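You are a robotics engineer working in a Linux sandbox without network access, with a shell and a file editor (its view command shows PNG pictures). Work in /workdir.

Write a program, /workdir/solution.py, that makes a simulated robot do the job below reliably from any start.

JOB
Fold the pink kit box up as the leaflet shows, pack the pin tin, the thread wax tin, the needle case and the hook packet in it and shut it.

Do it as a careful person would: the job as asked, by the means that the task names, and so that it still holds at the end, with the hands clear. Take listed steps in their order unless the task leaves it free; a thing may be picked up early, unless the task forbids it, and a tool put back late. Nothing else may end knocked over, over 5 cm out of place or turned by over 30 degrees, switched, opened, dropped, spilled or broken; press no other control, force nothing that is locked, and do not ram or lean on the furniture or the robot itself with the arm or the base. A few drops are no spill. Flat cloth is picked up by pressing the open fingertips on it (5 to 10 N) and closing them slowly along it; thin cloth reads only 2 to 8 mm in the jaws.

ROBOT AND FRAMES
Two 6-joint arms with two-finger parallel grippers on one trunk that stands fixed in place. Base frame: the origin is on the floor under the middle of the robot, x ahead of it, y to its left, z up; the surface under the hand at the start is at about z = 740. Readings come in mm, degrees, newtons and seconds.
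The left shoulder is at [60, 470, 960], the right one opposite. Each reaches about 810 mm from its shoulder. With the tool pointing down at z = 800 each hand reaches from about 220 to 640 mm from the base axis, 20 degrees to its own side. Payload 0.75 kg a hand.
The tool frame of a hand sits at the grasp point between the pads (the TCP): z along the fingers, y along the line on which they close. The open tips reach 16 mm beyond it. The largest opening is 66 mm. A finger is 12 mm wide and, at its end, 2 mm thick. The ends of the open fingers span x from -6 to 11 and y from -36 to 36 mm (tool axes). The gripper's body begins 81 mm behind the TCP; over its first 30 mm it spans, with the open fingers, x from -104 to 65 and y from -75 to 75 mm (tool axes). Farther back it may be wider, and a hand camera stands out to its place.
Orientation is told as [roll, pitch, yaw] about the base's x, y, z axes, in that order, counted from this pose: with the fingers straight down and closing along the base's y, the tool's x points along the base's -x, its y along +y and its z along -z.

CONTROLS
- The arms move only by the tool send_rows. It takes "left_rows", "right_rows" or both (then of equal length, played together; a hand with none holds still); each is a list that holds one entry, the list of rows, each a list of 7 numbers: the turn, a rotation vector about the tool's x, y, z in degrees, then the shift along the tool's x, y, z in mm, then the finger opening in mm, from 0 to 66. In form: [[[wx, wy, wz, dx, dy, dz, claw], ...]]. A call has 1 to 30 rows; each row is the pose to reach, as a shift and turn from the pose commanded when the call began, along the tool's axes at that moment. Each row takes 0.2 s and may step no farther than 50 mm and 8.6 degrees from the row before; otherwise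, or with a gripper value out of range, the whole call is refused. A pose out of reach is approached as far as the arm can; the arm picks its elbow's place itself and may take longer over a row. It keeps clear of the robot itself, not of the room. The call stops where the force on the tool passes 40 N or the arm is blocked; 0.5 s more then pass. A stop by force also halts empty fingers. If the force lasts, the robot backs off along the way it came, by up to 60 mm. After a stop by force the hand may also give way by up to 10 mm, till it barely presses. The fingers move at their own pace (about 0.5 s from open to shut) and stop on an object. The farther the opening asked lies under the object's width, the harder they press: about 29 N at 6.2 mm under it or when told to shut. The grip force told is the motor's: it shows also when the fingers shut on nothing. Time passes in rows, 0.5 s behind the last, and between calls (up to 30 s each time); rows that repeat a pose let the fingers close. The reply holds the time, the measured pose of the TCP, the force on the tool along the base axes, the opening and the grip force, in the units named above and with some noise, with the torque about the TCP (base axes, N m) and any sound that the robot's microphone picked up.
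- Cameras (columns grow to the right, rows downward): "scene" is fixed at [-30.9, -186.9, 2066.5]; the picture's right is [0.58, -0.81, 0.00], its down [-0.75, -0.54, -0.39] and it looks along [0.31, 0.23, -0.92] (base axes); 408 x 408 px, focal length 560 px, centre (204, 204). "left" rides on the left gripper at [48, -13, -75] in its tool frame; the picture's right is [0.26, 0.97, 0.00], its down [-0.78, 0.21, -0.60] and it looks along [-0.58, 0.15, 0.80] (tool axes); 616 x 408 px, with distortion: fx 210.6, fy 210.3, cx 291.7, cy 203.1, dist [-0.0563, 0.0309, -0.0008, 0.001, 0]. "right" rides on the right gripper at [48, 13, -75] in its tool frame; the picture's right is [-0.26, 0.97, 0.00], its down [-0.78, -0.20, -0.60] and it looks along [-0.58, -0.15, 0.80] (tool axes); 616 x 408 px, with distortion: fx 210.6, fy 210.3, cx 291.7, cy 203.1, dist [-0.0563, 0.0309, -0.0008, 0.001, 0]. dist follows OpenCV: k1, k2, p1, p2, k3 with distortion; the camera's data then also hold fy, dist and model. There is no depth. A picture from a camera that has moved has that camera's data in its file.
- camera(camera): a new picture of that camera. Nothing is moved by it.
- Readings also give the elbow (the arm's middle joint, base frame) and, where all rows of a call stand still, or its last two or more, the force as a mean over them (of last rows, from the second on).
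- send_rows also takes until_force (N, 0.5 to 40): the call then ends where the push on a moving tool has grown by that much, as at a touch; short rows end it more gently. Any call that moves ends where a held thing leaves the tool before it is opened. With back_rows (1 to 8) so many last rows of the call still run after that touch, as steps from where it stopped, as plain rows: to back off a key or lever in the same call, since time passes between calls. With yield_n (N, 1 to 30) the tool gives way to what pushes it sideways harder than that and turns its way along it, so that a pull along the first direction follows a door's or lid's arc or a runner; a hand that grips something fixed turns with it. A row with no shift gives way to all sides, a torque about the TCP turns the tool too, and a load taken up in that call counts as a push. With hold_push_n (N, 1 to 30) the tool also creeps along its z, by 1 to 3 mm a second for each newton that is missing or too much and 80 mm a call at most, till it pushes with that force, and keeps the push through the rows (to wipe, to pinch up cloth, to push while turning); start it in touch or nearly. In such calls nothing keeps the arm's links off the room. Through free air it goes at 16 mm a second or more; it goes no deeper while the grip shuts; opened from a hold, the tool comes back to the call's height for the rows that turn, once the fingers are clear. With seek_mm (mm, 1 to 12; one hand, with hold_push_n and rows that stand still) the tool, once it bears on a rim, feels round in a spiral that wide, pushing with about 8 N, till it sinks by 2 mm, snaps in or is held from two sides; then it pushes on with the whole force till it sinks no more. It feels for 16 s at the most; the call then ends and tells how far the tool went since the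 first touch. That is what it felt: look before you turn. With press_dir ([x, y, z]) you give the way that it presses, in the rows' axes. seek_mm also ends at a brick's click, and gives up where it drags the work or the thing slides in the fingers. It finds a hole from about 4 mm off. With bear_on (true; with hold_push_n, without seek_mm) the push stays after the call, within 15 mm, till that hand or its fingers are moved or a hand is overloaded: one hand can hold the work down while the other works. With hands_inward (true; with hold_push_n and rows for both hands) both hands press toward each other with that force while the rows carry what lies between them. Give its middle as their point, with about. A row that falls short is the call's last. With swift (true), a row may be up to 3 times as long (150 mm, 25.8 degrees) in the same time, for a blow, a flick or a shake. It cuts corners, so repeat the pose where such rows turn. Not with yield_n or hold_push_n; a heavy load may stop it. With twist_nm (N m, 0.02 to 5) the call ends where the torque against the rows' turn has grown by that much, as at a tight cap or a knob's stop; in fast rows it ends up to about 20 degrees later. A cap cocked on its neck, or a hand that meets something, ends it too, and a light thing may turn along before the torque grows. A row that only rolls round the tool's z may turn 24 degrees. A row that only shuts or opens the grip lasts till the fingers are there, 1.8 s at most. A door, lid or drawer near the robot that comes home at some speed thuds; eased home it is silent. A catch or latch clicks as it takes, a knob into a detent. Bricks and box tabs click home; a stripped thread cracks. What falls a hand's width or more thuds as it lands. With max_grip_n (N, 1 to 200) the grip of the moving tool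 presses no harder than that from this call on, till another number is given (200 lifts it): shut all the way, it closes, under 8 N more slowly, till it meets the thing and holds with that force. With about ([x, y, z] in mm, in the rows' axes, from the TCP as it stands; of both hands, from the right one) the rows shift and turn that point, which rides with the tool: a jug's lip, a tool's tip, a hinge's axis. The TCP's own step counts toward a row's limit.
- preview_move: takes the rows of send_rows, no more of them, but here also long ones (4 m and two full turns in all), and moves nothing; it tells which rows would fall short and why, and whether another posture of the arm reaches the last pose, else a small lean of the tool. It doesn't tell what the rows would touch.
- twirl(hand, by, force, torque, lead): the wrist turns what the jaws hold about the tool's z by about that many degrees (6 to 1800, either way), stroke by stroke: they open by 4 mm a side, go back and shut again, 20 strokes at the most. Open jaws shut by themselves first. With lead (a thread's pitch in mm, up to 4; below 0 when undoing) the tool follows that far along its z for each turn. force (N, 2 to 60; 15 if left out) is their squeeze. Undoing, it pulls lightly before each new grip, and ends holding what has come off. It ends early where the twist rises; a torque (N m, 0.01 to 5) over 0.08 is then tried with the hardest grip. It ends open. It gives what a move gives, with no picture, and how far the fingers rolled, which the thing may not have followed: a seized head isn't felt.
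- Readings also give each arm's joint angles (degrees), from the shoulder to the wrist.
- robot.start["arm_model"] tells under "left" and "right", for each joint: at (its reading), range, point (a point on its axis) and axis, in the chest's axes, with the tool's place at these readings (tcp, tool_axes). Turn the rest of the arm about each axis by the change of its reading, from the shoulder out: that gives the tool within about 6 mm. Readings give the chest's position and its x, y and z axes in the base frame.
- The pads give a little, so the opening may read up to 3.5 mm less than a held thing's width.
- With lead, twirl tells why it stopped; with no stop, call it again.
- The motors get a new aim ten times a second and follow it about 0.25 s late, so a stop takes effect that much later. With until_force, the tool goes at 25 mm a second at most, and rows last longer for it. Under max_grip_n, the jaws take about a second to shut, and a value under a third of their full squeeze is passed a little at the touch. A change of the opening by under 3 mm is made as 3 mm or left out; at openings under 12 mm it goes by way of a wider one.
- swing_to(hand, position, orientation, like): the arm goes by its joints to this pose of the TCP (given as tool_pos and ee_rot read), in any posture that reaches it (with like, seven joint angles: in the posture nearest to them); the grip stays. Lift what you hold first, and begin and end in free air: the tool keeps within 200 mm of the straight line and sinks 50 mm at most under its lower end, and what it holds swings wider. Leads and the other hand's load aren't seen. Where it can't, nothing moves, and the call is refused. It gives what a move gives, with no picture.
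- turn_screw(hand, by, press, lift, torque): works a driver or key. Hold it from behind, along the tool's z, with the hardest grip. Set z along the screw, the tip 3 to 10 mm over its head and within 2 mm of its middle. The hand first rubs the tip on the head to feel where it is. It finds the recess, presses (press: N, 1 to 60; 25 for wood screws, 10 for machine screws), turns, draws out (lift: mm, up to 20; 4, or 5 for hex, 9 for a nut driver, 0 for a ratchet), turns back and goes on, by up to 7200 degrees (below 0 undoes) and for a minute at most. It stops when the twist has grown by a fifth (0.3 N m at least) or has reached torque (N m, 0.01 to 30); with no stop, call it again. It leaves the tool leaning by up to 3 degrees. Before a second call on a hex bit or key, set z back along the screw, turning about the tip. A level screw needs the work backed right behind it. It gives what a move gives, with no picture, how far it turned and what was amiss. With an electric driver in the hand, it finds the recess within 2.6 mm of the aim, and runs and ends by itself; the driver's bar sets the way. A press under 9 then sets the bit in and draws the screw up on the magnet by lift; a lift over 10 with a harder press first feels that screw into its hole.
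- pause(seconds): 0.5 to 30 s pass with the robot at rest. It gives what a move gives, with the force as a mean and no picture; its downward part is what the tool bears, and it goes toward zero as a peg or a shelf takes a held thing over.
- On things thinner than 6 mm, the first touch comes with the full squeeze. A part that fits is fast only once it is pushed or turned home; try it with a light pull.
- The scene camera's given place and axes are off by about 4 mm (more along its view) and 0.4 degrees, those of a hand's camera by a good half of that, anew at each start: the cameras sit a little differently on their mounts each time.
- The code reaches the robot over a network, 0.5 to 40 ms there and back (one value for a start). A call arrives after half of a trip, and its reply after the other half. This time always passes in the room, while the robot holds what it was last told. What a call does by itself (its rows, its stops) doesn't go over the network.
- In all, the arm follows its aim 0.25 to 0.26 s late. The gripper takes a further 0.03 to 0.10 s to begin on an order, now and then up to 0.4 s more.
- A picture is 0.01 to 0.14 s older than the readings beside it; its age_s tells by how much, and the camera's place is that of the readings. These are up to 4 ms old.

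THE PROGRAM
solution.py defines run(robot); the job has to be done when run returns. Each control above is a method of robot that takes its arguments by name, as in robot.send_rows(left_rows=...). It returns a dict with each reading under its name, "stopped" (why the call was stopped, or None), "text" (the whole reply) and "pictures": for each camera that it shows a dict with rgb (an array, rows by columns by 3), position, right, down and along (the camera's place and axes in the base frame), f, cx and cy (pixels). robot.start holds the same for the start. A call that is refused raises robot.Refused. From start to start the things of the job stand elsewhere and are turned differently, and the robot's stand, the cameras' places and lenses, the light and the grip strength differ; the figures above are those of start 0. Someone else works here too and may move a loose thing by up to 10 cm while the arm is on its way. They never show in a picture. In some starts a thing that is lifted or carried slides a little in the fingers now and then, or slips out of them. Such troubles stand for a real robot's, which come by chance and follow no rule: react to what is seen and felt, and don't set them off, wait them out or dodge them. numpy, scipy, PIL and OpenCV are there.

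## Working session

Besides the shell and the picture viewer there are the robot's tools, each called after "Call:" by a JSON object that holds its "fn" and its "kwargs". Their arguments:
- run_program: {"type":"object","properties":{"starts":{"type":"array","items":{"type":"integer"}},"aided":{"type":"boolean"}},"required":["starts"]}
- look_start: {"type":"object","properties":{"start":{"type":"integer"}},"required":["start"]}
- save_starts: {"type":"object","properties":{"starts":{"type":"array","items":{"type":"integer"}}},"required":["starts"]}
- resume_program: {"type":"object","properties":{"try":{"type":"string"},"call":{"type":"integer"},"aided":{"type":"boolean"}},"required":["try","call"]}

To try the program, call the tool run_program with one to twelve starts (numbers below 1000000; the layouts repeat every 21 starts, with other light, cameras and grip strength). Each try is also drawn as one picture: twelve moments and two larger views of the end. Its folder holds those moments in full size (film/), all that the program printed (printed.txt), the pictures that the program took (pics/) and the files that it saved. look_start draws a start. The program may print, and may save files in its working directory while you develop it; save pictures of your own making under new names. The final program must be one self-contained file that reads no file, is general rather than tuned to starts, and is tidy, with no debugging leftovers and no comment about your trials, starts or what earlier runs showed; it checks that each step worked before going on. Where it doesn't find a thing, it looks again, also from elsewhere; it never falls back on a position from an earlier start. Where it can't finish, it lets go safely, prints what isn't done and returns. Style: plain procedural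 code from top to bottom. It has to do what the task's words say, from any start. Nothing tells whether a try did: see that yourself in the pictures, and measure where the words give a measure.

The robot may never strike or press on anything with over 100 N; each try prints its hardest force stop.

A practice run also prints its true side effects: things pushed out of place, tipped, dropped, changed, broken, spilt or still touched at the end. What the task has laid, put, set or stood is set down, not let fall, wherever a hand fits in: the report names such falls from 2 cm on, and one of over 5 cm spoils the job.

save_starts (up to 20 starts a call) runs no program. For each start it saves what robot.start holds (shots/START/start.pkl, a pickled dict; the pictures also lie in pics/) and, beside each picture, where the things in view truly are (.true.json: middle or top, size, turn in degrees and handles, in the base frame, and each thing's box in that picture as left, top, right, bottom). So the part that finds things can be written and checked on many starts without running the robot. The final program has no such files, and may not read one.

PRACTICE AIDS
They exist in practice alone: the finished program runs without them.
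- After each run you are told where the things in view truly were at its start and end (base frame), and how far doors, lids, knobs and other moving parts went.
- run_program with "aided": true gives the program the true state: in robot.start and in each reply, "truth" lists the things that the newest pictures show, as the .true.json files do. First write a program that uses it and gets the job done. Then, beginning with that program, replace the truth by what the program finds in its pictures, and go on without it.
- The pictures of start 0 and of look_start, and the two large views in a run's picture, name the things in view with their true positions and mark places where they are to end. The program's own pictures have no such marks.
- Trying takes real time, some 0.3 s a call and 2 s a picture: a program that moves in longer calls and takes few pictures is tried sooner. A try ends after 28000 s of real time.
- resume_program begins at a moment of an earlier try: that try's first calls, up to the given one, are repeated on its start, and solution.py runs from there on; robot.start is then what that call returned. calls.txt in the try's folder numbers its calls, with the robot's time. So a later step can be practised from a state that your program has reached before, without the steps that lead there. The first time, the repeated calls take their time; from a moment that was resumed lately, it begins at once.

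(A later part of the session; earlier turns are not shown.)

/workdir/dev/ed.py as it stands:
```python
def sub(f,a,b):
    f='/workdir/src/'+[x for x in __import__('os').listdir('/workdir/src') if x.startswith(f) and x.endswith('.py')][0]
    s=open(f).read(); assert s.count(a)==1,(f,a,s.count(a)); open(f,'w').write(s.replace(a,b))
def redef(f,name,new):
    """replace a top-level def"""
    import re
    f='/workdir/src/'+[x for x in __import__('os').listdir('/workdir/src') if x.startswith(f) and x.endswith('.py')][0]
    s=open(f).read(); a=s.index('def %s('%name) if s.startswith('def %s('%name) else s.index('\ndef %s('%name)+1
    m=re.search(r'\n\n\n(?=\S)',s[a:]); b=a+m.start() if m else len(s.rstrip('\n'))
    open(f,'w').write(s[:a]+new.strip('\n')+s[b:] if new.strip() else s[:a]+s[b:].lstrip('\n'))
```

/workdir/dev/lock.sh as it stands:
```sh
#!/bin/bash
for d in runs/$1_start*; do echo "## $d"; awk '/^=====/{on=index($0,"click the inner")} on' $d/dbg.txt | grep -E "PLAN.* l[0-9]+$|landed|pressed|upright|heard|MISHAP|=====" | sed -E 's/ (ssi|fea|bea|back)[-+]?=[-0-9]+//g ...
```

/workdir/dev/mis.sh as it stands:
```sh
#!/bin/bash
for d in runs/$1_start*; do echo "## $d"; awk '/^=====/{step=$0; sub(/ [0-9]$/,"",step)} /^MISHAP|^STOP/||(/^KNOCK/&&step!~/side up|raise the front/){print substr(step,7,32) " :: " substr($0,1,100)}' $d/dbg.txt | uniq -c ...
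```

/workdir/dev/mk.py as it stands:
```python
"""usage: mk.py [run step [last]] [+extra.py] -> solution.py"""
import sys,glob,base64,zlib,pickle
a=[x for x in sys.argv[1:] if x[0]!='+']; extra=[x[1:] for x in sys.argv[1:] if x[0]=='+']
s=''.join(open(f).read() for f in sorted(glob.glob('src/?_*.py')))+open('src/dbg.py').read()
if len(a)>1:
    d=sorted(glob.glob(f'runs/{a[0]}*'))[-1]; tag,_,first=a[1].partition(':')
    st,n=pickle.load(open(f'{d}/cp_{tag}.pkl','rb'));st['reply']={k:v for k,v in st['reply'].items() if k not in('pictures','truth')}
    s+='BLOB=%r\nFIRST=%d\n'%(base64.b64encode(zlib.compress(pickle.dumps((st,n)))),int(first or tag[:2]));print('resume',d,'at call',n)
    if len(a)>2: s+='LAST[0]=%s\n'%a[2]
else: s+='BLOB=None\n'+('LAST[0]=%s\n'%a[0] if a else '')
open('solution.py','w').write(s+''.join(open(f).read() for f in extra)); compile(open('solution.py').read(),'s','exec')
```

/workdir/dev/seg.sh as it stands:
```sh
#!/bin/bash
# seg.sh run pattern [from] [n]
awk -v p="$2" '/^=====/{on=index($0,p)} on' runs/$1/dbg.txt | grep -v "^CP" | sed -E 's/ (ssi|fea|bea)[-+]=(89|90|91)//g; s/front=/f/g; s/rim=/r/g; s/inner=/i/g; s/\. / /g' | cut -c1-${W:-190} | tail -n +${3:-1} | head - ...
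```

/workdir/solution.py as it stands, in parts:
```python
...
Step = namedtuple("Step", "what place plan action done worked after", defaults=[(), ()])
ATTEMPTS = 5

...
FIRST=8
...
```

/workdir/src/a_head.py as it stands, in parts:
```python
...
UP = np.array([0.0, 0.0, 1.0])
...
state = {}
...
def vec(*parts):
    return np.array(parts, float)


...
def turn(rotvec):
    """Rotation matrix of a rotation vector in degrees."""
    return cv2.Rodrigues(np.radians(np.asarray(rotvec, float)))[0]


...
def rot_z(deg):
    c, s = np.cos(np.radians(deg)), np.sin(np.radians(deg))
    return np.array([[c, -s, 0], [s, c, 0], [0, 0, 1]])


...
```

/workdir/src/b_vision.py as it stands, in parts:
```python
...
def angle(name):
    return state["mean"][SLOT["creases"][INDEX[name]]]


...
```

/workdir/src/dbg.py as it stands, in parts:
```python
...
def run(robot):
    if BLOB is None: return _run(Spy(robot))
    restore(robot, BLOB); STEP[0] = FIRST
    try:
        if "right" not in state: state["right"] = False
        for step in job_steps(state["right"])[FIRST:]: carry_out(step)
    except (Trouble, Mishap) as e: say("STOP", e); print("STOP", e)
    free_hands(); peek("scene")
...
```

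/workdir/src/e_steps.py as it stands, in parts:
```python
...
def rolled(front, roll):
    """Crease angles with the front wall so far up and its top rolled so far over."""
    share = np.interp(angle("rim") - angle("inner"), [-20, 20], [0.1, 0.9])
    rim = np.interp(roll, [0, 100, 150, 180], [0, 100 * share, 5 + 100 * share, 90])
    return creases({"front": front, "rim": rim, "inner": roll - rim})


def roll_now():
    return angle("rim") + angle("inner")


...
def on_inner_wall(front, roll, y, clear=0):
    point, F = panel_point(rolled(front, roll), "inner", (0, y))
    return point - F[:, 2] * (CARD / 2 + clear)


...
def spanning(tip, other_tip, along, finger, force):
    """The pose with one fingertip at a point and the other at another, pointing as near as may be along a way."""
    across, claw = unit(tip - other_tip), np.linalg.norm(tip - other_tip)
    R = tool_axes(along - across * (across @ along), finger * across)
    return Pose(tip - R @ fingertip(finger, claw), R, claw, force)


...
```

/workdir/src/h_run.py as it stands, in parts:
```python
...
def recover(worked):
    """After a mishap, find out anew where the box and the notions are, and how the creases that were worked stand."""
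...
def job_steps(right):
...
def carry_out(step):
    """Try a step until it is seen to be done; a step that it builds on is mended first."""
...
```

```bash
cd /workdir && dev/mis.sh 071; W=150 dev/seg.sh 071_start16 "click the inner" 1 50 | grep -v "^thing"
```

```text
## runs/071_start16
 1 click the inner wall down :: MISHAP the box does not look as expected
 4 click the inner wall down :: MISHAP the wall top did not close over the ears
 1 click the inner wall down :: STOP the wall top did not close over the ears
===== click the inner wall down 0
PLAN 25/25 r (('side', -1), ((-124, 0), array([1., 0.]), -1))
MISHAP the box does not look as expected
===== click the inner wall down 1
find_box scene True floor [(364, 0.99)] 287 [297.7 -67.6 21.5] f53 r31 i79 ssi-=88 ssi+=82 bea+=87 TRUE (292,-71,2,21) f52 r31 i79 ssi-=87 bea-=88 fea
PLAN 21/25 r (('side', 1), ((124, 0), array([-0.9, 0.3]), -1))
[246] look right 0.97/304 EST [296.3 -68 21.5] f52 r34 i80 ssi-=88 bea-=88 ssi+=82 bea+=87 TRUE (293,-71,2,21) f52 r31 i79 ssi-=86 bea-=88 ssi+=82 fea
[252] look right 0.98/318 EST [387.8 -118.2 -25.4] f51 r34 i80 ssi-=86 bea-=88 ssi+=82 bea+=87 TRUE (382,-122,2,-25) f52 r31 i79 ssi-=83 bea-=88 ssi+=
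PLAN 22/11 r (1, 1) hold ((-122, 25), array([1 , -0.3]), -1)
[255] look left 0.97/297 EST [386.8 -117.3 -25.4] f51 r34 i81 ssi-=85 bea-=88 ssi+=82 bea+=87 TRUE (382,-122,2,-25) f52 i79 ssi-=83 fea-=82 bea-=88 ss
[259] look left 0.98/142 EST [387 -116.4 -25.] f51 r34 i81 ssi+=82 bea+=87 TRUE (382,-122,2,-25) f52 i79 fea-=87 bea-=88 fea+=81 bea+=87
[261] look right 0.97/187 EST [387.4 -116.6 -24.9] f51 r35 i80 ssi+=82 bea+=87 TRUE (382,-122,1,-25) f52 r31 i79 fea-=88 bea-=88 ssi+=81 fea+=81
[263] key 1 r tip[52.1 -80.7 52.7] err[0 -0.2 1.] F15 w65.5 g2.0 (382,-122,1,-25) f53 r31 i79 fea-=88 bea-=88 ssi+=81 fea+=83 bea+=87
[264] key 2 r tip[53.3 -79 49.4] err[1.5 -1.1 -3.2] F12 w53.0 g0.3 (382,-121,1,-25) f51 r35 i86 fea-=88 bea-=88 ssi+=92 bea+=87
[265] key 3 r tip[53.4 -69.8 49.5] err[1.4 -4.8 -3.4] F15 w50.3 g1.2 (382,-121,1,-25) f54 r35 i87 bea-=88 ssi+=92 bea+=87
[266] key 4 r tip[53.5 -56.4 49.] err[1.4 -3.7 -1.3] F18 w47.8 g1.1 (382,-121,1,-25) f59 r35 i87 fea-=98 bea-=88 fea+=88 bea+=87
[267] key 5 r tip[52.5 -47 47.2] err[1.1 -2.3 0.8] F13 w47.6 g0.0 (382,-121,1,-25) f67 r35 i86 ssi-=92 fea-=109 bea-=88 fea+=100 bea+=87
[268] key 6 r tip[52.7 -46.5 47.1] err[1.3 -0.2 4.6] F15 w47.3 g0.1 (382,-121,1,-25) f67 r35 i86 ssi-=92 fea-=109 bea-=88 fea+=100 bea+=87
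[269] key 7 r tip[52.5 -46.6 46.7] err[0.9 7.3 12.6] F25 w46.8 g0.1 (382,-121,1,-25) f67 r35 i86 ssi-=92 fea-=109 bea-=88 fea+=100 bea+=87
[270] key 8 r tip[54.6 -47.3 47.6] err[2.4 6.5 12.4] F20 w61.9 g0.0 (382,-121,1,-25) f67 r35 i86 ssi-=92 fea-=109 bea-=88 fea+=99 bea+=87
[271] key 9 r tip[57.7 -48.7 47.2] err[5.2 5.4 12.1] F16 w62.1 g0.2 (382,-121,1,-25) f67 r35 i86 ssi-=92 fea-=109 bea-=88 fea+=99 bea+=87
[272] key 10 r tip[58.9 -51.2 47.1] err[6.8 2.7 11.1] F13 w37.7 g7.9 (382,-121,1,-25) f69 r28 i92 ssi-=92 fea-=109 bea-=88 fea+=99 bea+=87
[273] key 11 r tip[59.1 -50.6 46.8] err[6.9 0 10.2] F32 w36.0 g28.0 (382,-121,1,-25) f71 r13 i106 ssi-=92 fea-=109 bea-=88 fea+=98 bea+=87
[275] shut r tip[58.9 -50.1 46.8] err[6.7 -2.1 5.1] F7 w36.0 g27.4 (382,-121,2,-25) f72 r13 i106 ssi-=92 fea-=109 bea-=88 fea+=98 bea+=87
[276] upright r tip[59.9 -45.3 45.7] err[7.4 3.9 15.2] F34 w37.1 g32.7 (383,-119,1,-24) f77 r7 i111 ssi-=92 fea-=110 bea-=88 fea+=98 bea+=87
MISHAP the wall top did not close over the ears
===== click the inner wall down 2
find_box scene True floor [(577, 0.99)] 533 [392.1 -108.6 -23.8] f50 r26 i74 ssi-=82 ssi+=82 bea+=87 TRUE (387,-112,2,-24) f52 r10 i81 ssi-=82 fea-=82
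PLAN 25/25 r (('side', -1), ((-124, 0), array([1., 0.]), -1))
[291] look right 0.95/681 EST [390.3 -109.1 -23.8] f50 r24 i72 ssi-=83 ssi+=83 bea+=87 TRUE (387,-112,2,-24) f52 r10 i81 ssi-=82 fea-=82 bea-=88 fea+=
[297] look right 0.93/753 EST [389.1 -120.9 -25.2] f50 r24 i72 ssi-=83 bea-=88 ssi+=83 bea+=87 TRUE (386,-122,2,-25) f51 r10 i81 ssi-=83 fea-=82 bea-=
PLAN 21/11 r (1, 1) hold ((-122, 25), array([1 , -0.3]), -1)
[300] look left 0.91/269 EST [389.1 -120.5 -25.2] f50 r24 i72 ssi-=83 bea-=88 ssi+=83 bea+=87 TRUE (386,-122,2,-25) f51 r10 i81 ssi-=83 fea-=82 bea-=8
[304] look left 0.93/141 EST [390.3 -119.2 -24.9] f50 r24 i72 bea-=88 ssi+=83 bea+=87 TRUE (386,-123,1,-25) f51 r10 i81 fea-=88 bea-=88 bea+=87
[306] look right 0.96/224 EST [391.2 -120 -24.7] f50 r24 i72 bea-=88 ssi+=82 bea+=87 TRUE (386,-123,1,-25) f51 r10 i81 fea-=88 bea-=88 ssi+=80 fea+=82
[308] key 1 r tip[52.9 -86.8 56.5] err[0.1 -1.2 -2.] F11 w63.9 g0.6 (386,-123,1,-25) f51 r10 i87 fea-=88 bea-=88 ssi+=80 fea+=82 bea+=87
[309] key 2 r tip[51.4 -85 57.6] err[-0.3 -3 -2.6] F12 w53.4 g0.8 (386,-123,1,-25) f52 r11 i87 fea-=88 bea-=88 ssi+=92 bea+=87
[310] key 3 r tip[52 -71.3 56.6] err[0 -4.2 -4.7] F15 w50.5 g0.6 (386,-123,1,-25) f62 r13 i92 fea-=88 bea-=88 ssi+=92 bea+=87
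[311] key 4 r tip[51.7 -55.9 54.1] err[-0.5 -3.2 -4.9] F14 w47.6 g0.5 (386,-123,1,-25) f68 r15 i96 bea-=88 ssi+=92 bea+=87
[312] key 5 r tip[50.3 -46.7 46.7] err[-1 -3.5 -6.5] F13 w47.6 g0.5 (386,-123,1,-25) f68 r17 i104 bea-=88 ssi+=92 bea+=87
```

```bash
cd /workdir && cat > /tmp/e4.py <<'EOF'
exec(open('/workdir/dev/ed.py').read())
redef('e_','rolling','''
def filled_in(keys, steps):
    return [keys[0]] + [row for a, b in zip(keys, keys[1:]) for row in np.linspace(a, b, steps + 1)[1:]]


def rolling(s, finger, steps):
    """One fingertip rolls the inner wall down. The other first presses side s upright, so that its ear fits
    under the wall top, and then goes round the corner to close the roll against the front wall.
    A wall top that has been rolled before lies too flat to be pushed: the front wall is then stood up by its face."""
    keys = np.array([
        # front, roll, the tip's gap, the other tip from it (bearing, distance, rise), lean, push down and on the side
        (angle("front"), roll_now(), 12, 17, 62, -15, 24, 0, 0),
        (angle("front"), roll_now(), 1, 17, 62, -15, 24, 0, 0),
        (62, 66, 1, 17, 61, -22, 14, 1, 0),
        (78, 86, 1, 17, 61, -23, 8, 2, 0),
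        (82, 90, 1, 14, 47, -21, 6, 2, 1.5),
        (92, 100, 1, 10, 46, -14, 4, 3, 1.5),
        (92, 125, 1, 10, 46, -3, 0, 4, 1.5),
        (91, 150, 1, 10, 46, 0, -5, 5, 1.5),
        (90, 148, 1, -15, 62, -2, 0, 4, 0),
        (90, 148, 1, -50, 62, -10, 12, 4, 0),
        (90, 148, 0, -90, 32, -15, 25, 4, 0),
        (90, 152, 0, -90, 22, -10.3, 25, 4, 0)])
    by_face = [
        # the tip's y and z in place of the first three
        (-122, 32, 17, 62, 0, 26, 0, 0),
        (-86, 40, 20, 62, -4, 24, 0, 0),
        (-77, 43, 20, 49, -6, 22, 0, 1.5),
        (-74, 53, 17, 48, -14, 20, 0, 1.5),
        (-64, 57, 14, 47, -18, 14, 2, 1.5),
        (-50, 49, 10, 46, -12, 4, 3, 1.5)]
    keys[:7, :2] = np.maximum(keys[:7, :2], keys[0, :2])
    rows = [np.r_[on_inner_wall(front, roll, -152, gap)[1:], rest] for front, roll, gap, *rest in filled_in(keys, steps)]
    if roll_now() > 85:
        rows[:6 * steps + 1] = filled_in([*by_face, rows[6 * steps]], steps)
    poses = []
    for y, z, bearing, reach, rise, lean, down, inward in rows:
        tip = vec(s * 52, y, z)
        poses.append(spanning(tip, tip + (rot_z(bearing) @ vec(reach, 0, rise)) * [s, 1, 1], turn([lean, 0, 0]) @ -UP,
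                              finger, vec(-s * inward, 0, -down)))
    return poses, [rolled(*key[:2]) for key in keys]
''')
sub('dbg','''        for step in job_steps(state["right"])[FIRST:]: carry_out(step)''','''        if RECOVER: recover(job_steps(state["right"])[FIRST].worked)
        for step in job_steps(state["right"])[FIRST:]: carry_out(step)''')
s=open('/workdir/dev/mk.py').read()
s=s.replace("s+='BLOB=%r","s+='RECOVER=%r\\n'%('_' in tag);s+='BLOB=%r")
open('/workdir/dev/mk.py','w').write(s)
EOF
python3 /tmp/e4.py; python3 dev/mk.py 068_start16 08_1 10
```

```text
resume runs/068_start16 at call 233
```

Call:
{"fn": "resume_program", "kwargs": {"try": "068_start16", "call": 233, "aided": true}}

```text
start 16: the program ran to its end; ended at 895 s after 230 calls; force stops 0; side effects: none; picture: runs/072_start16/film.png
truly, at the start (base frame, mm): pink kit box middle [392.0, -114.0, 741.0], turned 10.0 degrees; pin tin middle [516.0, 343.0, 757.0], turned -76.0 degrees; pink kit box inside top [392.0, -112.0, 743.0], turned 10.0 degrees; thread wax tin middle [536.0, 265.0, 757.0], turned -76.0 degrees; needle case middle [453.0, 285.0, 757.0], turned -72.0 degrees; hook packet middle [383.0, 267.0, 757.0], turned -81.0 degrees; pink kit box back wall middle [376.0, -19.0, 741.0], turned to -0.0 degrees (shut 90.0, open 0.0); pink kit box lid middle [360.0, 70.0, 741.0], turned to 0.0 degrees (shut 90.0, open 0.0); pink kit box left back ear middle [257.0, -41.0, 741.0], turned to 0.0 degrees (shut 90.0, open 0.0); pink kit box left lid wing middle [251.0, 54.0, 741.0], turned to 0.0 degrees (shut 90.0, open 0.0); pink kit box right back ear middle [495.0, 1.0, 741.0], turned to 0.0 degrees (shut 90.0, open 0.0); pink kit box left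 side middle [274.0, -134.0, 741.0], turned to 0.0 degrees (shut 90.0, open 0.0); pink kit box right lid wing middle [468.0, 92.0, 741.0], turned to 0.0 degrees (shut 90.0, open 0.0); pink kit box lid flap middle [345.0, 155.0, 741.0], turned to 0.0 degrees (shut 90.0, open 0.0); notions board middle [458.0, 287.0, 744.0], turned -76.0 degrees; pink kit box right side middle [511.0, -93.0, 741.0], turned to 0.0 degrees (shut 90.0, open 0.0)
truly, at the end (base frame, mm): pink kit box middle [391.0, -125.0, 742.0], turned -20.0 degrees; pin tin middle [517.0, 347.0, 757.0], turned -77.0 degrees; pink kit box inside top [391.0, -123.0, 743.0], turned -20.0 degrees; thread wax tin middle [535.0, 269.0, 757.0], turned -77.0 degrees; needle case middle [453.0, 290.0, 757.0], turned -72.0 degrees; hook packet middle [382.0, 273.0, 757.0], turned -81.0 degrees; pink kit box wall top middle [367.0, -189.0, 790.0], turned to 87.6 degrees (shut 90.0, open 0.0); pink kit box front wall middle [366.0, -192.0, 766.0], turned to 89.4 degrees (shut 90.0, open 0.0); pink kit box inner wall middle [369.0, -186.0, 766.0], turned to 91.5 degrees (shut 90.0, open 0.0); notions board middle [458.0, 292.0, 744.0], turned -77.0 degrees; pink kit box left side middle [300.0, -92.0, 766.0], turned to 90.4 degrees (shut 90.0, open 0.0); pink kit box right side middle [482.0, -158.0, 766.0], turned to 89.2 degrees (shut 90.0, open 0.0); pink kit box left lid wing middle [352.0, 91.0, 742.0], turned to 0.4 degrees (shut 90.0, open 0.0); pink kit box left back ear middle [350.0, -36.0, 765.0], turned to 87.3 degrees (shut 90.0, open 0.0); pink kit box lid flap middle [484.0, 131.0, 742.0], turned to 0.1 degrees (shut 90.0, open 0.0); pink kit box right back ear middle [480.0, -83.0, 766.0], turned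 to 86.5 degrees (shut 90.0, open 0.0)
truly, parts that move: pink kit box back wall turns from 90 (shut) to 0 (open) degrees: -0 at the start, -0.7 to 3.3 on the way, 0 at the end; pink kit box lid turns from 90 (shut) to 0 (open) degrees: 0 at the start, -0.2 to 1.8 on the way, -0 at the end; pink kit box left back ear turns from 90 (shut) to 0 (open) degrees: 0 at the start, 0 to 87.9 on the way, 87.3 at the end; pink kit box left lid wing turns from 90 (shut) to 0 (open) degrees: 0 at the start, 0 to 0.4 on the way, 0.4 at the end; pink kit box right back ear turns from 90 (shut) to 0 (open) degrees: 0 at the start, 0 to 87.2 on the way, 86.5 at the end; pink kit box left side turns from 90 (shut) to 0 (open) degrees: 0 at the start, 0 to 92 on the way, 90.4 at the end; pink kit box right lid wing turns from 90 (shut) to 0 (open) degrees: 0 at the start, 0 to 0.1 on the way, 0.1 at the end; pink kit box lid flap turns from 90 (shut) to 0 (open) degrees: 0 at the start, 0 to 0.2 on the way, 0.1 at the end
STOP dev stop
```

```bash
cd /workdir && dev/mis.sh 072; W=130 dev/seg.sh 072_start16 "click the inner" 1 50 | grep -E "key|shut|upright" | head -14; dev/lock.sh 072
```

```text
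## runs/072_start16
 3 click the inner wall down :: MISHAP the wall top did not close over the ears
 1 press the inner wall home :: STOP dev stop
[263] key 1 r tip[50.9 -88.2 35.9] err[-0.4 -1.6 -2.4] F13 w63.8 g0.1 (382,-124,1,-25) f78 r30 i75 bea-=88 ssi+=82 bea+=87
[264] key 2 r tip[53.4 -80.7 39.2] err[1.4 -3.6 -2.3] F13 w49.1 g0.2 (383,-123,3,-25,t1) f86 r30 i74 bea-=88 bea+=87
[265] key 3 r tip[52.7 -77.4 47.4] err[0.4 -3.1 -4.] F14 w49.6 g2.2 (383,-123,4,-25,t1) f90 r30 i74 ssi-=92 bea-=88 ssi+=92 bea+=8
[266] key 4 r tip[55.5 -72.5 49.1] err[3.3 -8.1 -6.7] F16 w50.0 g2.6 (385,-121,3,-23,t1) f90 r30 i74 ssi-=92 bea-=88 ssi+=92 bea+=
[267] key 5 r tip[61.2 -61.4 47.2] err[9.9 -10.8 -1.9] F28 w49.3 g0.5 (390,-114,1,-20) f91 r30 i74 ssi-=92 bea-=88 ssi+=92 fea+=92
[268] key 6 r tip[63.5 -56.4 47.7] err[11.7 -9.8 5.3] F19 w46.6 g1.0 (392,-112,1,-19) f91 r30 i74 ssi-=92 fea-=96 bea-=88 ssi+=92 
[269] key 7 r tip[63.6 -56.5 47.9] err[11.5 -2.3 13.9] F34 w46.2 g0.0 (392,-112,1,-19) f91 r31 i74 ssi-=92 fea-=98 bea-=88 ssi+=92
[270] key 8 r tip[60.7 -56.9 47.8] err[8.6 -2.2 12.7] F20 w62.2 g0.1 (392,-112,1,-19) f91 r31 i74 ssi-=92 fea-=97 bea-=88 ssi+=92 
[271] key 9 r tip[57.8 -55.6 45.9] err[5.8 -0.8 11.2] F19 w62.1 g0.0 (392,-111,1,-19) f91 r31 i74 ssi-=92 fea-=97 bea-=88 fea+=98
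[272] key 10 r tip[56.8 -53.7 45.5] err[4.9 1.7 10.5] F17 w34.7 g0.1 (392,-111,1,-19) f91 r31 i74 ssi-=92 fea-=97 bea-=88 ssi+=84 
[273] key 11 r tip[56.9 -54.1 45.3] err[4.6 1.6 11.1] F29 w24.5 g0.0 (392,-111,1,-19) f91 r31 i74 ssi-=92 fea-=97 bea-=88 ssi+=83 
[275] shut r tip[57 -59.8 43.7] err[4.7 4.3 9.7] F6 w0.0 g22.8 (392,-112,1,-19) f83 r31 i74 ssi-=92 bea-=88 ssi+=82 fea+=88 bea+=8
[276] upright r tip[51 -73.5 22.7] err[-0.9 -5 -7.3] F14 w0.0 g23.2 (391,-113,1,-20) f86 r31 i74 ssi-=92 bea-=88 ssi+=82 fea+=95
[308] key 1 r tip[53.9 -89.6 36.] err[2.4 -3.4 -2.3] F13 w63.1 g0.1 (386,-121,1,-24) f72 r30 i72 bea-=88 ssi+=80 bea+=87
## runs/072_start16
# 0|up r [51 -73.5 22.7] F14 f86 r31 i74|MISHAP the wall top did not close over the ears|# 1|up r [51.4 -74.7 22.] F15 f85 r31 i72|MISHAP the wall top did not close over the ears|# 2|up r [53 -75.9 20.5] F16 f85 r31 i70|MISHAP the wall top did not close over the ears|# 3|up r [51 -66.8 23.7] F14 w8.3 g33.3 f90 r73 i107|PLAN 15/10 l [-40 -68] l46|landed l [-38.7 -66.1 52.7] F26 t1 f90 r72 i108|heard: click, click|
```

```bash
cd /workdir && W=125 dev/seg.sh 072_start16 "click the inner wall down 3" 1 70 | grep -E "key|shut|upright|look" | sed -E 's/bea[-+]=[0-9]+//g' | head -22
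```

```text
[381] look right 0.95/565 EST [410.2 -94.7 -19.2] f53 r30 i75 ssi-=83 ssi+=82  TRUE (406,-97,2,-19) f52 r31 i70 ssi-=8
[387] look right 0.95/745 EST [389.7 -119.6 -25.3] f54 r29 i73 ssi-=83 ssi+=82  TRUE (386,-121,2,-25) f51 r31 i70 ssi-
[390] look left 0.92/271 EST [389.9 -119.6 -25.4] f54 r29 i73 ssi-=83 ssi+=82  TRUE (386,-121,2,-25) f51 r31 i70 ssi-=
[394] look left 0.91/132 EST [390.7 -118.2 -25.5] f54 r29 i73 ssi+=82  TRUE (385,-122,1,-26) f51 r31 i70 fea-=88 bea-=
[396] look right 0.97/194 EST [391.7 -117.9 -25.3] f54 r29 i73 ssi+=82  TRUE (385,-122,1,-26) f51 r31 i70 fea-=88 bea-
[398] key 1 r tip[53.2 -87.9 36.6] err[1.9 -1.5 -1.7] F13 w63.8 g0.2 (386,-122,1,-25) f77 r30 i70  ssi+=79 fea+=96 bea
[399] key 2 r tip[55.7 -80.3 38.8] err[3.6 -3.3 -2.6] F12 w49.1 g0.0 (388,-120,2,-24) f85 r30 i70  
[400] key 3 r tip[53.8 -76.7 48.8] err[1.4 -2.6 -2.5] F13 w49.3 g0.4 (388,-120,4,-24,t1) f89 r30 i70 ssi-=92  ssi+=92 
[401] key 4 r tip[55.7 -68.6 52.5] err[3.4 -4.7 -3.4] F15 w49.5 g1.3 (389,-120,1,-24) f90 r35 i70  ssi+=92 
[402] key 5 r tip[56.7 -57.8 51.8] err[4.7 -7.4 2.8] F25 w47.6 g2.8 (390,-118,1,-23) f91 r62 i70 fea-=96  ssi+=92 fea+
[403] key 6 r tip[57.7 -52.2 50.8] err[6.4 -5.6 8.2] F18 w47.3 g1.1 (391,-116,1,-22) f91 r78 i70 fea-=95  ssi+=92 fea+
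[404] key 7 r tip[57.8 -51.9 49.] err[6 2.3 15.] F30 w46.6 g0.1 (391,-116,1,-22) f90 r90 i69  
[405] key 8 r tip[59.9 -52 49.7] err[7.7 2.4 14.6] F19 w62.1 g0.1 (391,-116,1,-22) f91 r90 i69  
[406] key 9 r tip[62.3 -52.4 49.5] err[9.7 2 14.5] F18 w61.7 g0.0 (391,-116,1,-22) f91 r90 i69  
[407] key 10 r tip[51.5 -55.6 31.5] err[-0.3 -0.4 -3.4] F10 w35.4 g1.2 (388,-121,1,-25) f88 r64 i94  
[408] key 11 r tip[51.2 -57.2 30.3] err[-0.6 -1.4 -3.6] F9 w25.0 g1.2 (387,-123,1,-26) f88 r64 i93  
[410] shut r tip[50.6 -60.6 29.4] err[-1.1 -3.4 -7.8] F9 w16.3 g33.2 (387,-124,2,-26) f89 r66 i102  
[411] upright r tip[51 -66.8 23.7] err[-0.9 -2.5 -6.2] F14 w8.3 g33.3 (387,-123,1,-26) f90 r73 i107  ssi+=88 
[421] look left 1.00/64 EST [393 -120.3 -25.4] f90 r58 i122  TRUE (390,-125,2,-26) f90 r72 i108  ssi+=88 
[423] look left 0.99/52 EST [394 -121.1 -25.8] f90 r58 i122  TRUE (390,-125,2,-26,t1) f90 r72 i108  ssi+=88 bea
[432] upright r tip[52.2 -64.8 19.1] err[-0.5 -1 -6.2] F13 w9.2 g6.7 (390,-125,2,-26) f90 r84 i96  
[437] look right 0.93/208 EST [393.7 -121.7 -26.7] f90 r85 i95  TRUE (389,-125,2,-27) f89 r83 i96  
```

```bash
cd /workdir && python3 - <<'EOF'
exec(open('/workdir/dev/ed.py').read())
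sub('e_','''        (-74, 53, 17, 48, -14, 20, 0, 1.5),
        (-64, 57, 14, 47, -18, 14, 2, 1.5),
        (-50, 49, 10, 46, -12, 4, 3, 1.5)]''','''        (-76, 58, 17, 50, -19, 20, 0, 1.5),
        (-66, 61, 14, 49, -22, 14, 1, 1.5),
        (-48, 54, 10, 47, -16, 4, 2, 1.5)]''')
EOF
python3 dev/mk.py 068_start16 08_1 9
```

```text
resume runs/068_start16 at call 233
```

Call:
{"fn": "resume_program", "kwargs": {"try": "068_start16", "call": 233, "aided": true}}

```text
start 16: the program ran to its end; ended at 907 s after 240 calls; force stops 0; side effects: none; picture: runs/073_start16/film.png
truly, at the start (base frame, mm): pink kit box middle [392.0, -114.0, 741.0], turned 10.0 degrees; pin tin middle [516.0, 343.0, 757.0], turned -76.0 degrees; pink kit box inside top [392.0, -112.0, 743.0], turned 10.0 degrees; thread wax tin middle [536.0, 265.0, 757.0], turned -76.0 degrees; needle case middle [453.0, 285.0, 757.0], turned -72.0 degrees; hook packet middle [383.0, 267.0, 757.0], turned -81.0 degrees; pink kit box back wall middle [376.0, -19.0, 741.0], turned to -0.0 degrees (shut 90.0, open 0.0); pink kit box lid middle [360.0, 70.0, 741.0], turned to 0.0 degrees (shut 90.0, open 0.0); pink kit box left back ear middle [257.0, -41.0, 741.0], turned to 0.0 degrees (shut 90.0, open 0.0); pink kit box left lid wing middle [251.0, 54.0, 741.0], turned to 0.0 degrees (shut 90.0, open 0.0); pink kit box right back ear middle [495.0, 1.0, 741.0], turned to 0.0 degrees (shut 90.0, open 0.0); pink kit box left side middle [274.0, -134.0, 741.0], turned to 0.0 degrees (shut 90.0, open 0.0); pink kit box right lid wing middle [468.0, 92.0, 741.0], turned to 0.0 degrees (shut 90.0, open 0.0); pink kit box lid flap middle [345.0, 155.0, 741.0], turned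 to 0.0 degrees (shut 90.0, open 0.0); notions board middle [458.0, 287.0, 744.0], turned -76.0 degrees; pink kit box right side middle [511.0, -93.0, 741.0], turned to 0.0 degrees (shut 90.0, open 0.0)
truly, at the end (base frame, mm): pink kit box middle [383.0, -126.0, 742.0], turned -26.0 degrees; pin tin middle [516.0, 343.0, 757.0], turned -76.0 degrees; pink kit box inside top [383.0, -125.0, 743.0], turned -26.0 degrees; thread wax tin middle [536.0, 265.0, 757.0], turned -76.0 degrees; needle case middle [453.0, 285.0, 757.0], turned -72.0 degrees; hook packet middle [383.0, 267.0, 757.0], turned -81.0 degrees; pink kit box wall top middle [352.0, -188.0, 790.0], turned to 79.1 degrees (shut 90.0, open 0.0); pink kit box front wall middle [351.0, -191.0, 766.0], turned to 89.5 degrees (shut 90.0, open 0.0); pink kit box inner wall middle [354.0, -184.0, 767.0], turned to 99.9 degrees (shut 90.0, open 0.0); notions board middle [458.0, 287.0, 744.0], turned -76.0 degrees; pink kit box left side middle [297.0, -84.0, 766.0], turned to 91.6 degrees (shut 90.0, open 0.0); pink kit box right side middle [469.0, -169.0, 766.0], turned to 88.9 degrees (shut 90.0, open 0.0); pink kit box left lid wing middle [368.0, 92.0, 742.0], turned to 0.4 degrees (shut 90.0, open 0.0); pink kit box right back ear middle [476.0, -95.0, 766.0], turned to 86.4 degrees (shut 90.0, open 0.0); pink kit box left back ear middle [352.0, -33.0, 765.0], turned to 87.3 degrees (shut 90.0, open 0.0); pink kit box lid flap middle [504.0, 118.0, 742.0], turned to 0.2 degrees (shut 90.0, open 0.0)
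truly, parts that move: pink kit box back wall turns from 90 (shut) to 0 (open) degrees: -0 at the start, -1.5 to 2 on the way, -0 at the end; pink kit box lid turns from 90 (shut) to 0 (open) degrees: 0 at the start, -0.2 to 1.9 on the way, 0 at the end; pink kit box left back ear turns from 90 (shut) to 0 (open) degrees: 0 at the start, 0 to 87.9 on the way, 87.3 at the end; pink kit box left lid wing turns from 90 (shut) to 0 (open) degrees: 0 at the start, 0 to 0.4 on the way, 0.4 at the end; pink kit box right back ear turns from 90 (shut) to 0 (open) degrees: 0 at the start, 0 to 87.2 on the way, 86.4 at the end; pink kit box left side turns from 90 (shut) to 0 (open) degrees: 0 at the start, 0 to 92.2 on the way, 91.6 at the end; pink kit box right lid wing turns from 90 (shut) to 0 (open) degrees: 0 at the start, 0 to 0.1 on the way, 0.1 at the end; pink kit box lid flap turns from 90 (shut) to 0 (open) degrees: 0 at the start, 0 to 0.2 on the way, 0.2 at the end
STOP dev stop
```

```bash
cd /workdir && dev/mis.sh 073; W=125 dev/seg.sh 073_start16 "click the inner" 1 50 | grep -E "key|shut|upright" | sed -E 's/bea[-+]=[0-9]+//g' | head -13; dev/lock.sh 073
```

```text
## runs/073_start16
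 1 click the inner wall down :: MISHAP the wall top did not close over the ears
 1 click the inner wall down :: MISHAP stopped in row 7 (right hand): the held thing left the tool; the commanded pose is now the me
 1 click the inner wall down :: MISHAP the wall top did not close over the ears
 1 click the inner wall down :: MISHAP stopped in row 11 (right hand): the held thing left the tool; the commanded pose is now the m
 1 click the inner wall down :: STOP dev stop
[263] key 1 r tip[51.3 -88.3 35.7] err[0.1 -1.8 -2.7] F14 w63.9 g0.9 (383,-124,1,-25) f77 r30 i75  ssi+=82 
[264] key 2 r tip[53.5 -80.1 39.1] err[1.5 -3.1 -2.4] F13 w49.1 g0.1 (384,-123,3,-25,t1) f87 r30 i75  
[265] key 3 r tip[50.7 -77.2 53.5] err[-1.6 -1 -2.9] F13 w52.9 g1.4 (384,-123,3,-25,t1) f88 r30 i75 ssi-=92  ssi+=92 b
[266] key 4 r tip[52 -68 55.8] err[-0.4 -2.1 -4.2] F14 w52.7 g0.7 (384,-123,1,-25) f59 r31 i76 fea-=88  fea+=88 
[267] key 5 r tip[51.4 -50.3 49.] err[-0.4 -2.2 -5.1] F16 w50.0 g0.9 (384,-123,1,-25) f59 r35 i87 fea-=88  ssi+=92 bea
[268] key 6 r tip[51.9 -47.6 48.2] err[0.6 -1.1 5.6] F15 w47.4 g2.1 (384,-123,1,-25) f62 r34 i87 fea-=102  ssi+=92 bea
[269] key 7 r tip[51.8 -47.2 47.2] err[0.2 6.7 13.1] F26 w46.8 g0.0 (384,-123,1,-25) f63 r32 i90 fea-=103  ssi+=92 bea
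[270] key 8 r tip[54.2 -47.2 47.7] err[2.3 6.7 12.6] F18 w62.6 g0.1 (384,-123,1,-25) f63 r32 i90 fea-=103  ssi+=92 bea
[271] key 9 r tip[57.2 -48.1 48.] err[4.8 5.8 12.8] F16 w62.6 g0.4 (384,-123,1,-25) f64 r31 i90 fea-=105  fea+=88 bea+
[272] key 10 r tip[58.5 -50.2 46.9] err[6.5 3.5 10.9] F13 w38.2 g8.1 (384,-123,1,-25) f66 r25 i96 ssi-=92 fea-=106  fe
[273] key 11 r tip[58.8 -49.7 46.8] err[6.7 0.9 10.1] F31 w36.0 g32.8 (384,-123,1,-25) f70 r4 i116 ssi-=92 fea-=106  f
[275] shut r tip[58.6 -49.3 46.7] err[6.4 -1.3 5.] F9 w35.9 g33.3 (384,-123,1,-25) f70 r3 i116 ssi-=92 fea-=106  fea+=
[276] upright r tip[59.7 -43.8 45.6] err[7.3 4.6 15.2] F32 w38.8 g33.0 (385,-122,1,-24) f74 r8 i111 ssi-=92 fea-=108  
## runs/073_start16
# 0|up r [59.7 -43.8 45.6] F32 w38.8 g33.0 f74 r8 i111|MISHAP the wall top did not close over the ears|# 1|MISHAP stopped in row 7 (right hand): the held thing left the tool; th|# 2|up r [57.3 -50.6 38.9] F20 w25.2 g33.0 f88 r-3 i130|MISHAP the wall top did not close over the ears|# 3|MISHAP stopped in row 11 (right hand): the held thing left the tool; t|# 4|up r [57.5 -59.2 36.8] F21 w12.1 g32.2 f90 r26 i132|PLAN 13/13 l [-40 -69] l37|landed l [-39.2 -67.8 53.3] F11 t1 f91 r58 i121|
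```

```bash
cd /workdir && python3 - <<'EOF'
exec(open('/workdir/dev/ed.py').read())
sub('e_','''        (-77, 43, 20, 49, -6, 22, 0, 1.5),
        (-76, 58, 17, 50, -19, 20, 0, 1.5),
        (-66, 61, 14, 49, -22, 14, 1, 1.5),
        (-48, 54, 10, 47, -16, 4, 2, 1.5)]''','''        (-78, 43, 20, 49, -6, 12, 0, 1.5),
        (-76, 56, 17, 50, -18, -5, 0, 1.5),
        (-66, 56, 14, 49, -18, -12, 1, 1.5),
        (-52, 52, 10, 47, -14, -8, 3, 1.5)]''')
EOF
python3 dev/mk.py 068_start16 08_1 9; sed -i 's/^ATTEMPTS = 5/ATTEMPTS = 2/' solution.py
```

```text
resume runs/068_start16 at call 233
```

Call:
{"fn": "resume_program", "kwargs": {"try": "068_start16", "call": 233, "aided": true}}

```text
start 16: the program crashed; ended at 648 s after 88 calls; force stops 2, the hardest at 40 N; side effects: kitbox front is still touched; kitbox roll is still touched; kitbox inner is still touched; picture: runs/074_start16/film.png
truly, at the start (base frame, mm): pink kit box middle [392.0, -114.0, 741.0], turned 10.0 degrees; pin tin middle [516.0, 343.0, 757.0], turned -76.0 degrees; pink kit box inside top [392.0, -112.0, 743.0], turned 10.0 degrees; thread wax tin middle [536.0, 265.0, 757.0], turned -76.0 degrees; needle case middle [453.0, 285.0, 757.0], turned -72.0 degrees; hook packet middle [383.0, 267.0, 757.0], turned -81.0 degrees; pink kit box back wall middle [376.0, -19.0, 741.0], turned to -0.0 degrees (shut 90.0, open 0.0); pink kit box lid middle [360.0, 70.0, 741.0], turned to 0.0 degrees (shut 90.0, open 0.0); pink kit box left back ear middle [257.0, -41.0, 741.0], turned to 0.0 degrees (shut 90.0, open 0.0); pink kit box left lid wing middle [251.0, 54.0, 741.0], turned to 0.0 degrees (shut 90.0, open 0.0); pink kit box right back ear middle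 [495.0, 1.0, 741.0], turned to 0.0 degrees (shut 90.0, open 0.0); pink kit box left side middle [274.0, -134.0, 741.0], turned to 0.0 degrees (shut 90.0, open 0.0); pink kit box right lid wing middle [468.0, 92.0, 741.0], turned to 0.0 degrees (shut 90.0, open 0.0); pink kit box lid flap middle [345.0, 155.0, 741.0], turned to 0.0 degrees (shut 90.0, open 0.0); notions board middle [458.0, 287.0, 744.0], turned -76.0 degrees; pink kit box right side middle [511.0, -93.0, 741.0], turned to 0.0 degrees (shut 90.0, open 0.0)
truly, at the end (base frame, mm): pink kit box middle [390.0, -119.0, 741.0], turned -24.0 degrees; pin tin middle [517.0, 346.0, 757.0], turned -77.0 degrees; pink kit box inside top [390.0, -118.0, 743.0], turned -24.0 degrees; thread wax tin middle [536.0, 268.0, 757.0], turned -77.0 degrees; needle case middle [453.0, 290.0, 757.0], turned -72.0 degrees; hook packet middle [382.0, 272.0, 757.0], turned -81.0 degrees; pink kit box left side middle [302.0, -80.0, 766.0], turned to 92.2 degrees (shut 90.0, open 0.0); pink kit box inner wall middle [366.0, -173.0, 789.0], turned to 109.6 degrees (shut 90.0, open 0.0); pink kit box wall top middle [356.0, -194.0, 792.0], turned to 7.0 degrees (shut 90.0, open 0.0); pink kit box front wall middle [358.0, -189.0, 765.0], turned to 78.4 degrees (shut 90.0, open 0.0); pink kit box right side middle [479.0, -159.0, 766.0], turned to 86.2 degrees (shut 90.0, open 0.0); pink kit box left front ear middle [304.0, -144.0, 764.0], turned to 111.0 degrees (shut 90.0, open 0.0); pink kit box back wall middle [429.0, -32.0, 742.0], turned to 0.0 degrees (shut 90.0, open 0.0); pink kit box right back ear middle [483.0, -85.0, 767.0], turned to 86.8 degrees (shut 90.0, open 0.0); pink kit box left lid wing middle [367.0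, 98.0, 742.0], turned to 0.4 degrees (shut 90.0, open 0.0); pink kit box lid middle [466.0, 51.0, 742.0], turned to -0.0 degrees (shut 90.0, open 0.0)
truly, parts that move: pink kit box back wall turns from 90 (shut) to 0 (open) degrees: -0 at the start, -0.7 to 1.9 on the way, 0 at the end; pink kit box lid turns from 90 (shut) to 0 (open) degrees: 0 at the start, -0.2 to 1.8 on the way, -0 at the end; pink kit box left back ear turns from 90 (shut) to 0 (open) degrees: 0 at the start, 0 to 87.9 on the way, 87.6 at the end; pink kit box left lid wing turns from 90 (shut) to 0 (open) degrees: 0 at the start, 0 to 0.4 on the way, 0.4 at the end; pink kit box right back ear turns from 90 (shut) to 0 (open) degrees: 0 at the start, 0 to 87.2 on the way, 86.8 at the end; pink kit box left side turns from 90 (shut) to 0 (open) degrees: 0 at the start, 0 to 92.3 on the way, 92.2 at the end; pink kit box right lid wing turns from 90 (shut) to 0 (open) degrees: 0 at the start, 0 to 0.1 on the way, 0.1 at the end; pink kit box lid flap turns from 90 (shut) to 0 (open) degrees: 0 at the start, 0 to 0.2 on the way, 0.1 at the end
STOP the wall top did not close over the ears
Traceback (most recent call last):
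  File "solution.py", line 2383, in run
    free_hands(); peek("scene")
    ~~~~~~~~~~^^
  File "solution.py", line 2114, in free_hands
    set_claw(hand, min(66, here.claw + 20))
    ~~~~~~~~^^^^^^^^^^^^^^^^^^^^^^^^^^^^^^^
  File "solution.py", line 864, in set_claw
    send({hand: [(state["aim", hand], claw, state["force", hand])] * 2}, max_grip_n=limit)
    ~~~~^^^^^^^^^^^^^^^^^^^^^^^^^^^^^^^^^^^^^^^^^^^^^^^^^^^^^^^^^^^^^^^^^^^^^^^^^^^^^^^^^^
  File "solution.py", line 782, in send
    play({hand: rows[hand][1:] for hand in tracks}, options)
    ~~~~^^^^^^^^^^^^^^^^^^^^^^^^^^^^^^^^^^^^^^^^^^^^^^^^^^^^
  File "solution.py", line 808, in play
    raise Mishap(reply["stopped"] or "the arm fell short")
<run_path>.Mishap: stopped in row 1 (right hand): the force on the tool passed its limit at 40 N (the readings are from after the stop); the commanded pose is now the measured one
```

```bash
cd /workdir && dev/mis.sh 074; W=125 dev/seg.sh 074_start16 "click the inner" 1 50 | grep -E "key|shut|upright" | sed -E 's/bea[-+]=[0-9]+//g' | head -13; dev/lock.sh 074
```

```text
## runs/074_start16
 1 click the inner wall down :: MISHAP stopped in row 3 (right hand): the force on the tool passed its limit at 40 N (the readings a
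 1 click the inner wall down :: MISHAP the wall top did not close over the ears
 1 click the inner wall down :: STOP the wall top did not close over the ears
[263] key 1 r tip[50.9 -88.4 35.8] err[-0.2 -1.9 -2.6] F13 w63.9 g0.1 (382,-124,1,-26) f77 r30 i76  ssi+=82 
[264] key 2 r tip[53.3 -80.2 39.7] err[1.2 -2.2 -2.5] F15 w49.0 g1.7 (383,-123,1,-25) f87 r30 i76  ssi+=92 
[265] key 3 r tip[51.8 -77.8 52.6] err[-0.7 -1.9 -2.9] F16 w52.2 g1.6 (383,-123,3,-25,t1) f89 r30 i76  ssi+=92 
[266] key 4 r tip[54.8 -70.5 51.8] err[2.7 -4.3 -3.5] F22 w52.0 g0.7 (386,-120,1,-23) f91 r32 i76  ssi+=92 
[267] key 5 r tip[58.2 -61 51.6] err[6.4 -8.2 0.] F15 w50.0 g3.0 (390,-115,1,-21) f91 r44 i76  ssi+=92 
[268] key 6 r tip[61.3 -53.6 51.6] err[9.7 -6.7 9.3] F20 w47.3 g1.1 (392,-113,1,-20) f91 r59 i73 fea-=99  ssi+=92 fea+
[269] key 7 r tip[60.8 -52.5 50.2] err[8.8 1.4 16.4] F32 w46.4 g0.1 (392,-113,1,-20) f91 r84 i73 fea-=93  ssi+=92 fea+
[270] key 8 r tip[59.1 -52.3 49.9] err[6.8 2.1 15.] F19 w61.7 g0.0 (392,-113,1,-20) f91 r84 i73 ssi-=92 fea-=92  fea+=
[271] key 9 r tip[58.4 -51.7 49.3] err[6 2.9 14.5] F20 w61.7 g0.1 (392,-113,1,-20) f91 r74 i73 ssi-=92 fea-=93  fea+=9
[272] key 10 r tip[58.7 -53.1 49.3] err[6.7 2.4 14.2] F23 w34.2 g0.1 (392,-113,1,-20) f91 r58 i73 ssi-=92 fea-=99  fea
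[305] key 1 r tip[52 -89.6 35.5] err[0.5 -3.4 -2.8] F15 w63.1 g0.2 (386,-123,1,-25) f76 r38 i69  ssi+=84 fea+=101 bea+
[306] key 2 r tip[53.6 -81.2 38.4] err[1.8 -3.4 -3.8] F13 w49.5 g0.5 (387,-122,1,-24) f87 r39 i68  
[307] key 3 r tip[51.2 -79 51.8] err[-0.8 -3 -4.1] F16 w53.0 g0.4 (387,-122,2,-24,t1) f89 r39 i68  ssi+=92 
## runs/074_start16
# 0|MISHAP stopped in row 3 (right hand): the force on the tool passed its|# 1|up r [59 -47.7 46.7] F39 w33.7 g32.2 f77 r7 i110|MISHAP the wall top did not close over the ears|
```

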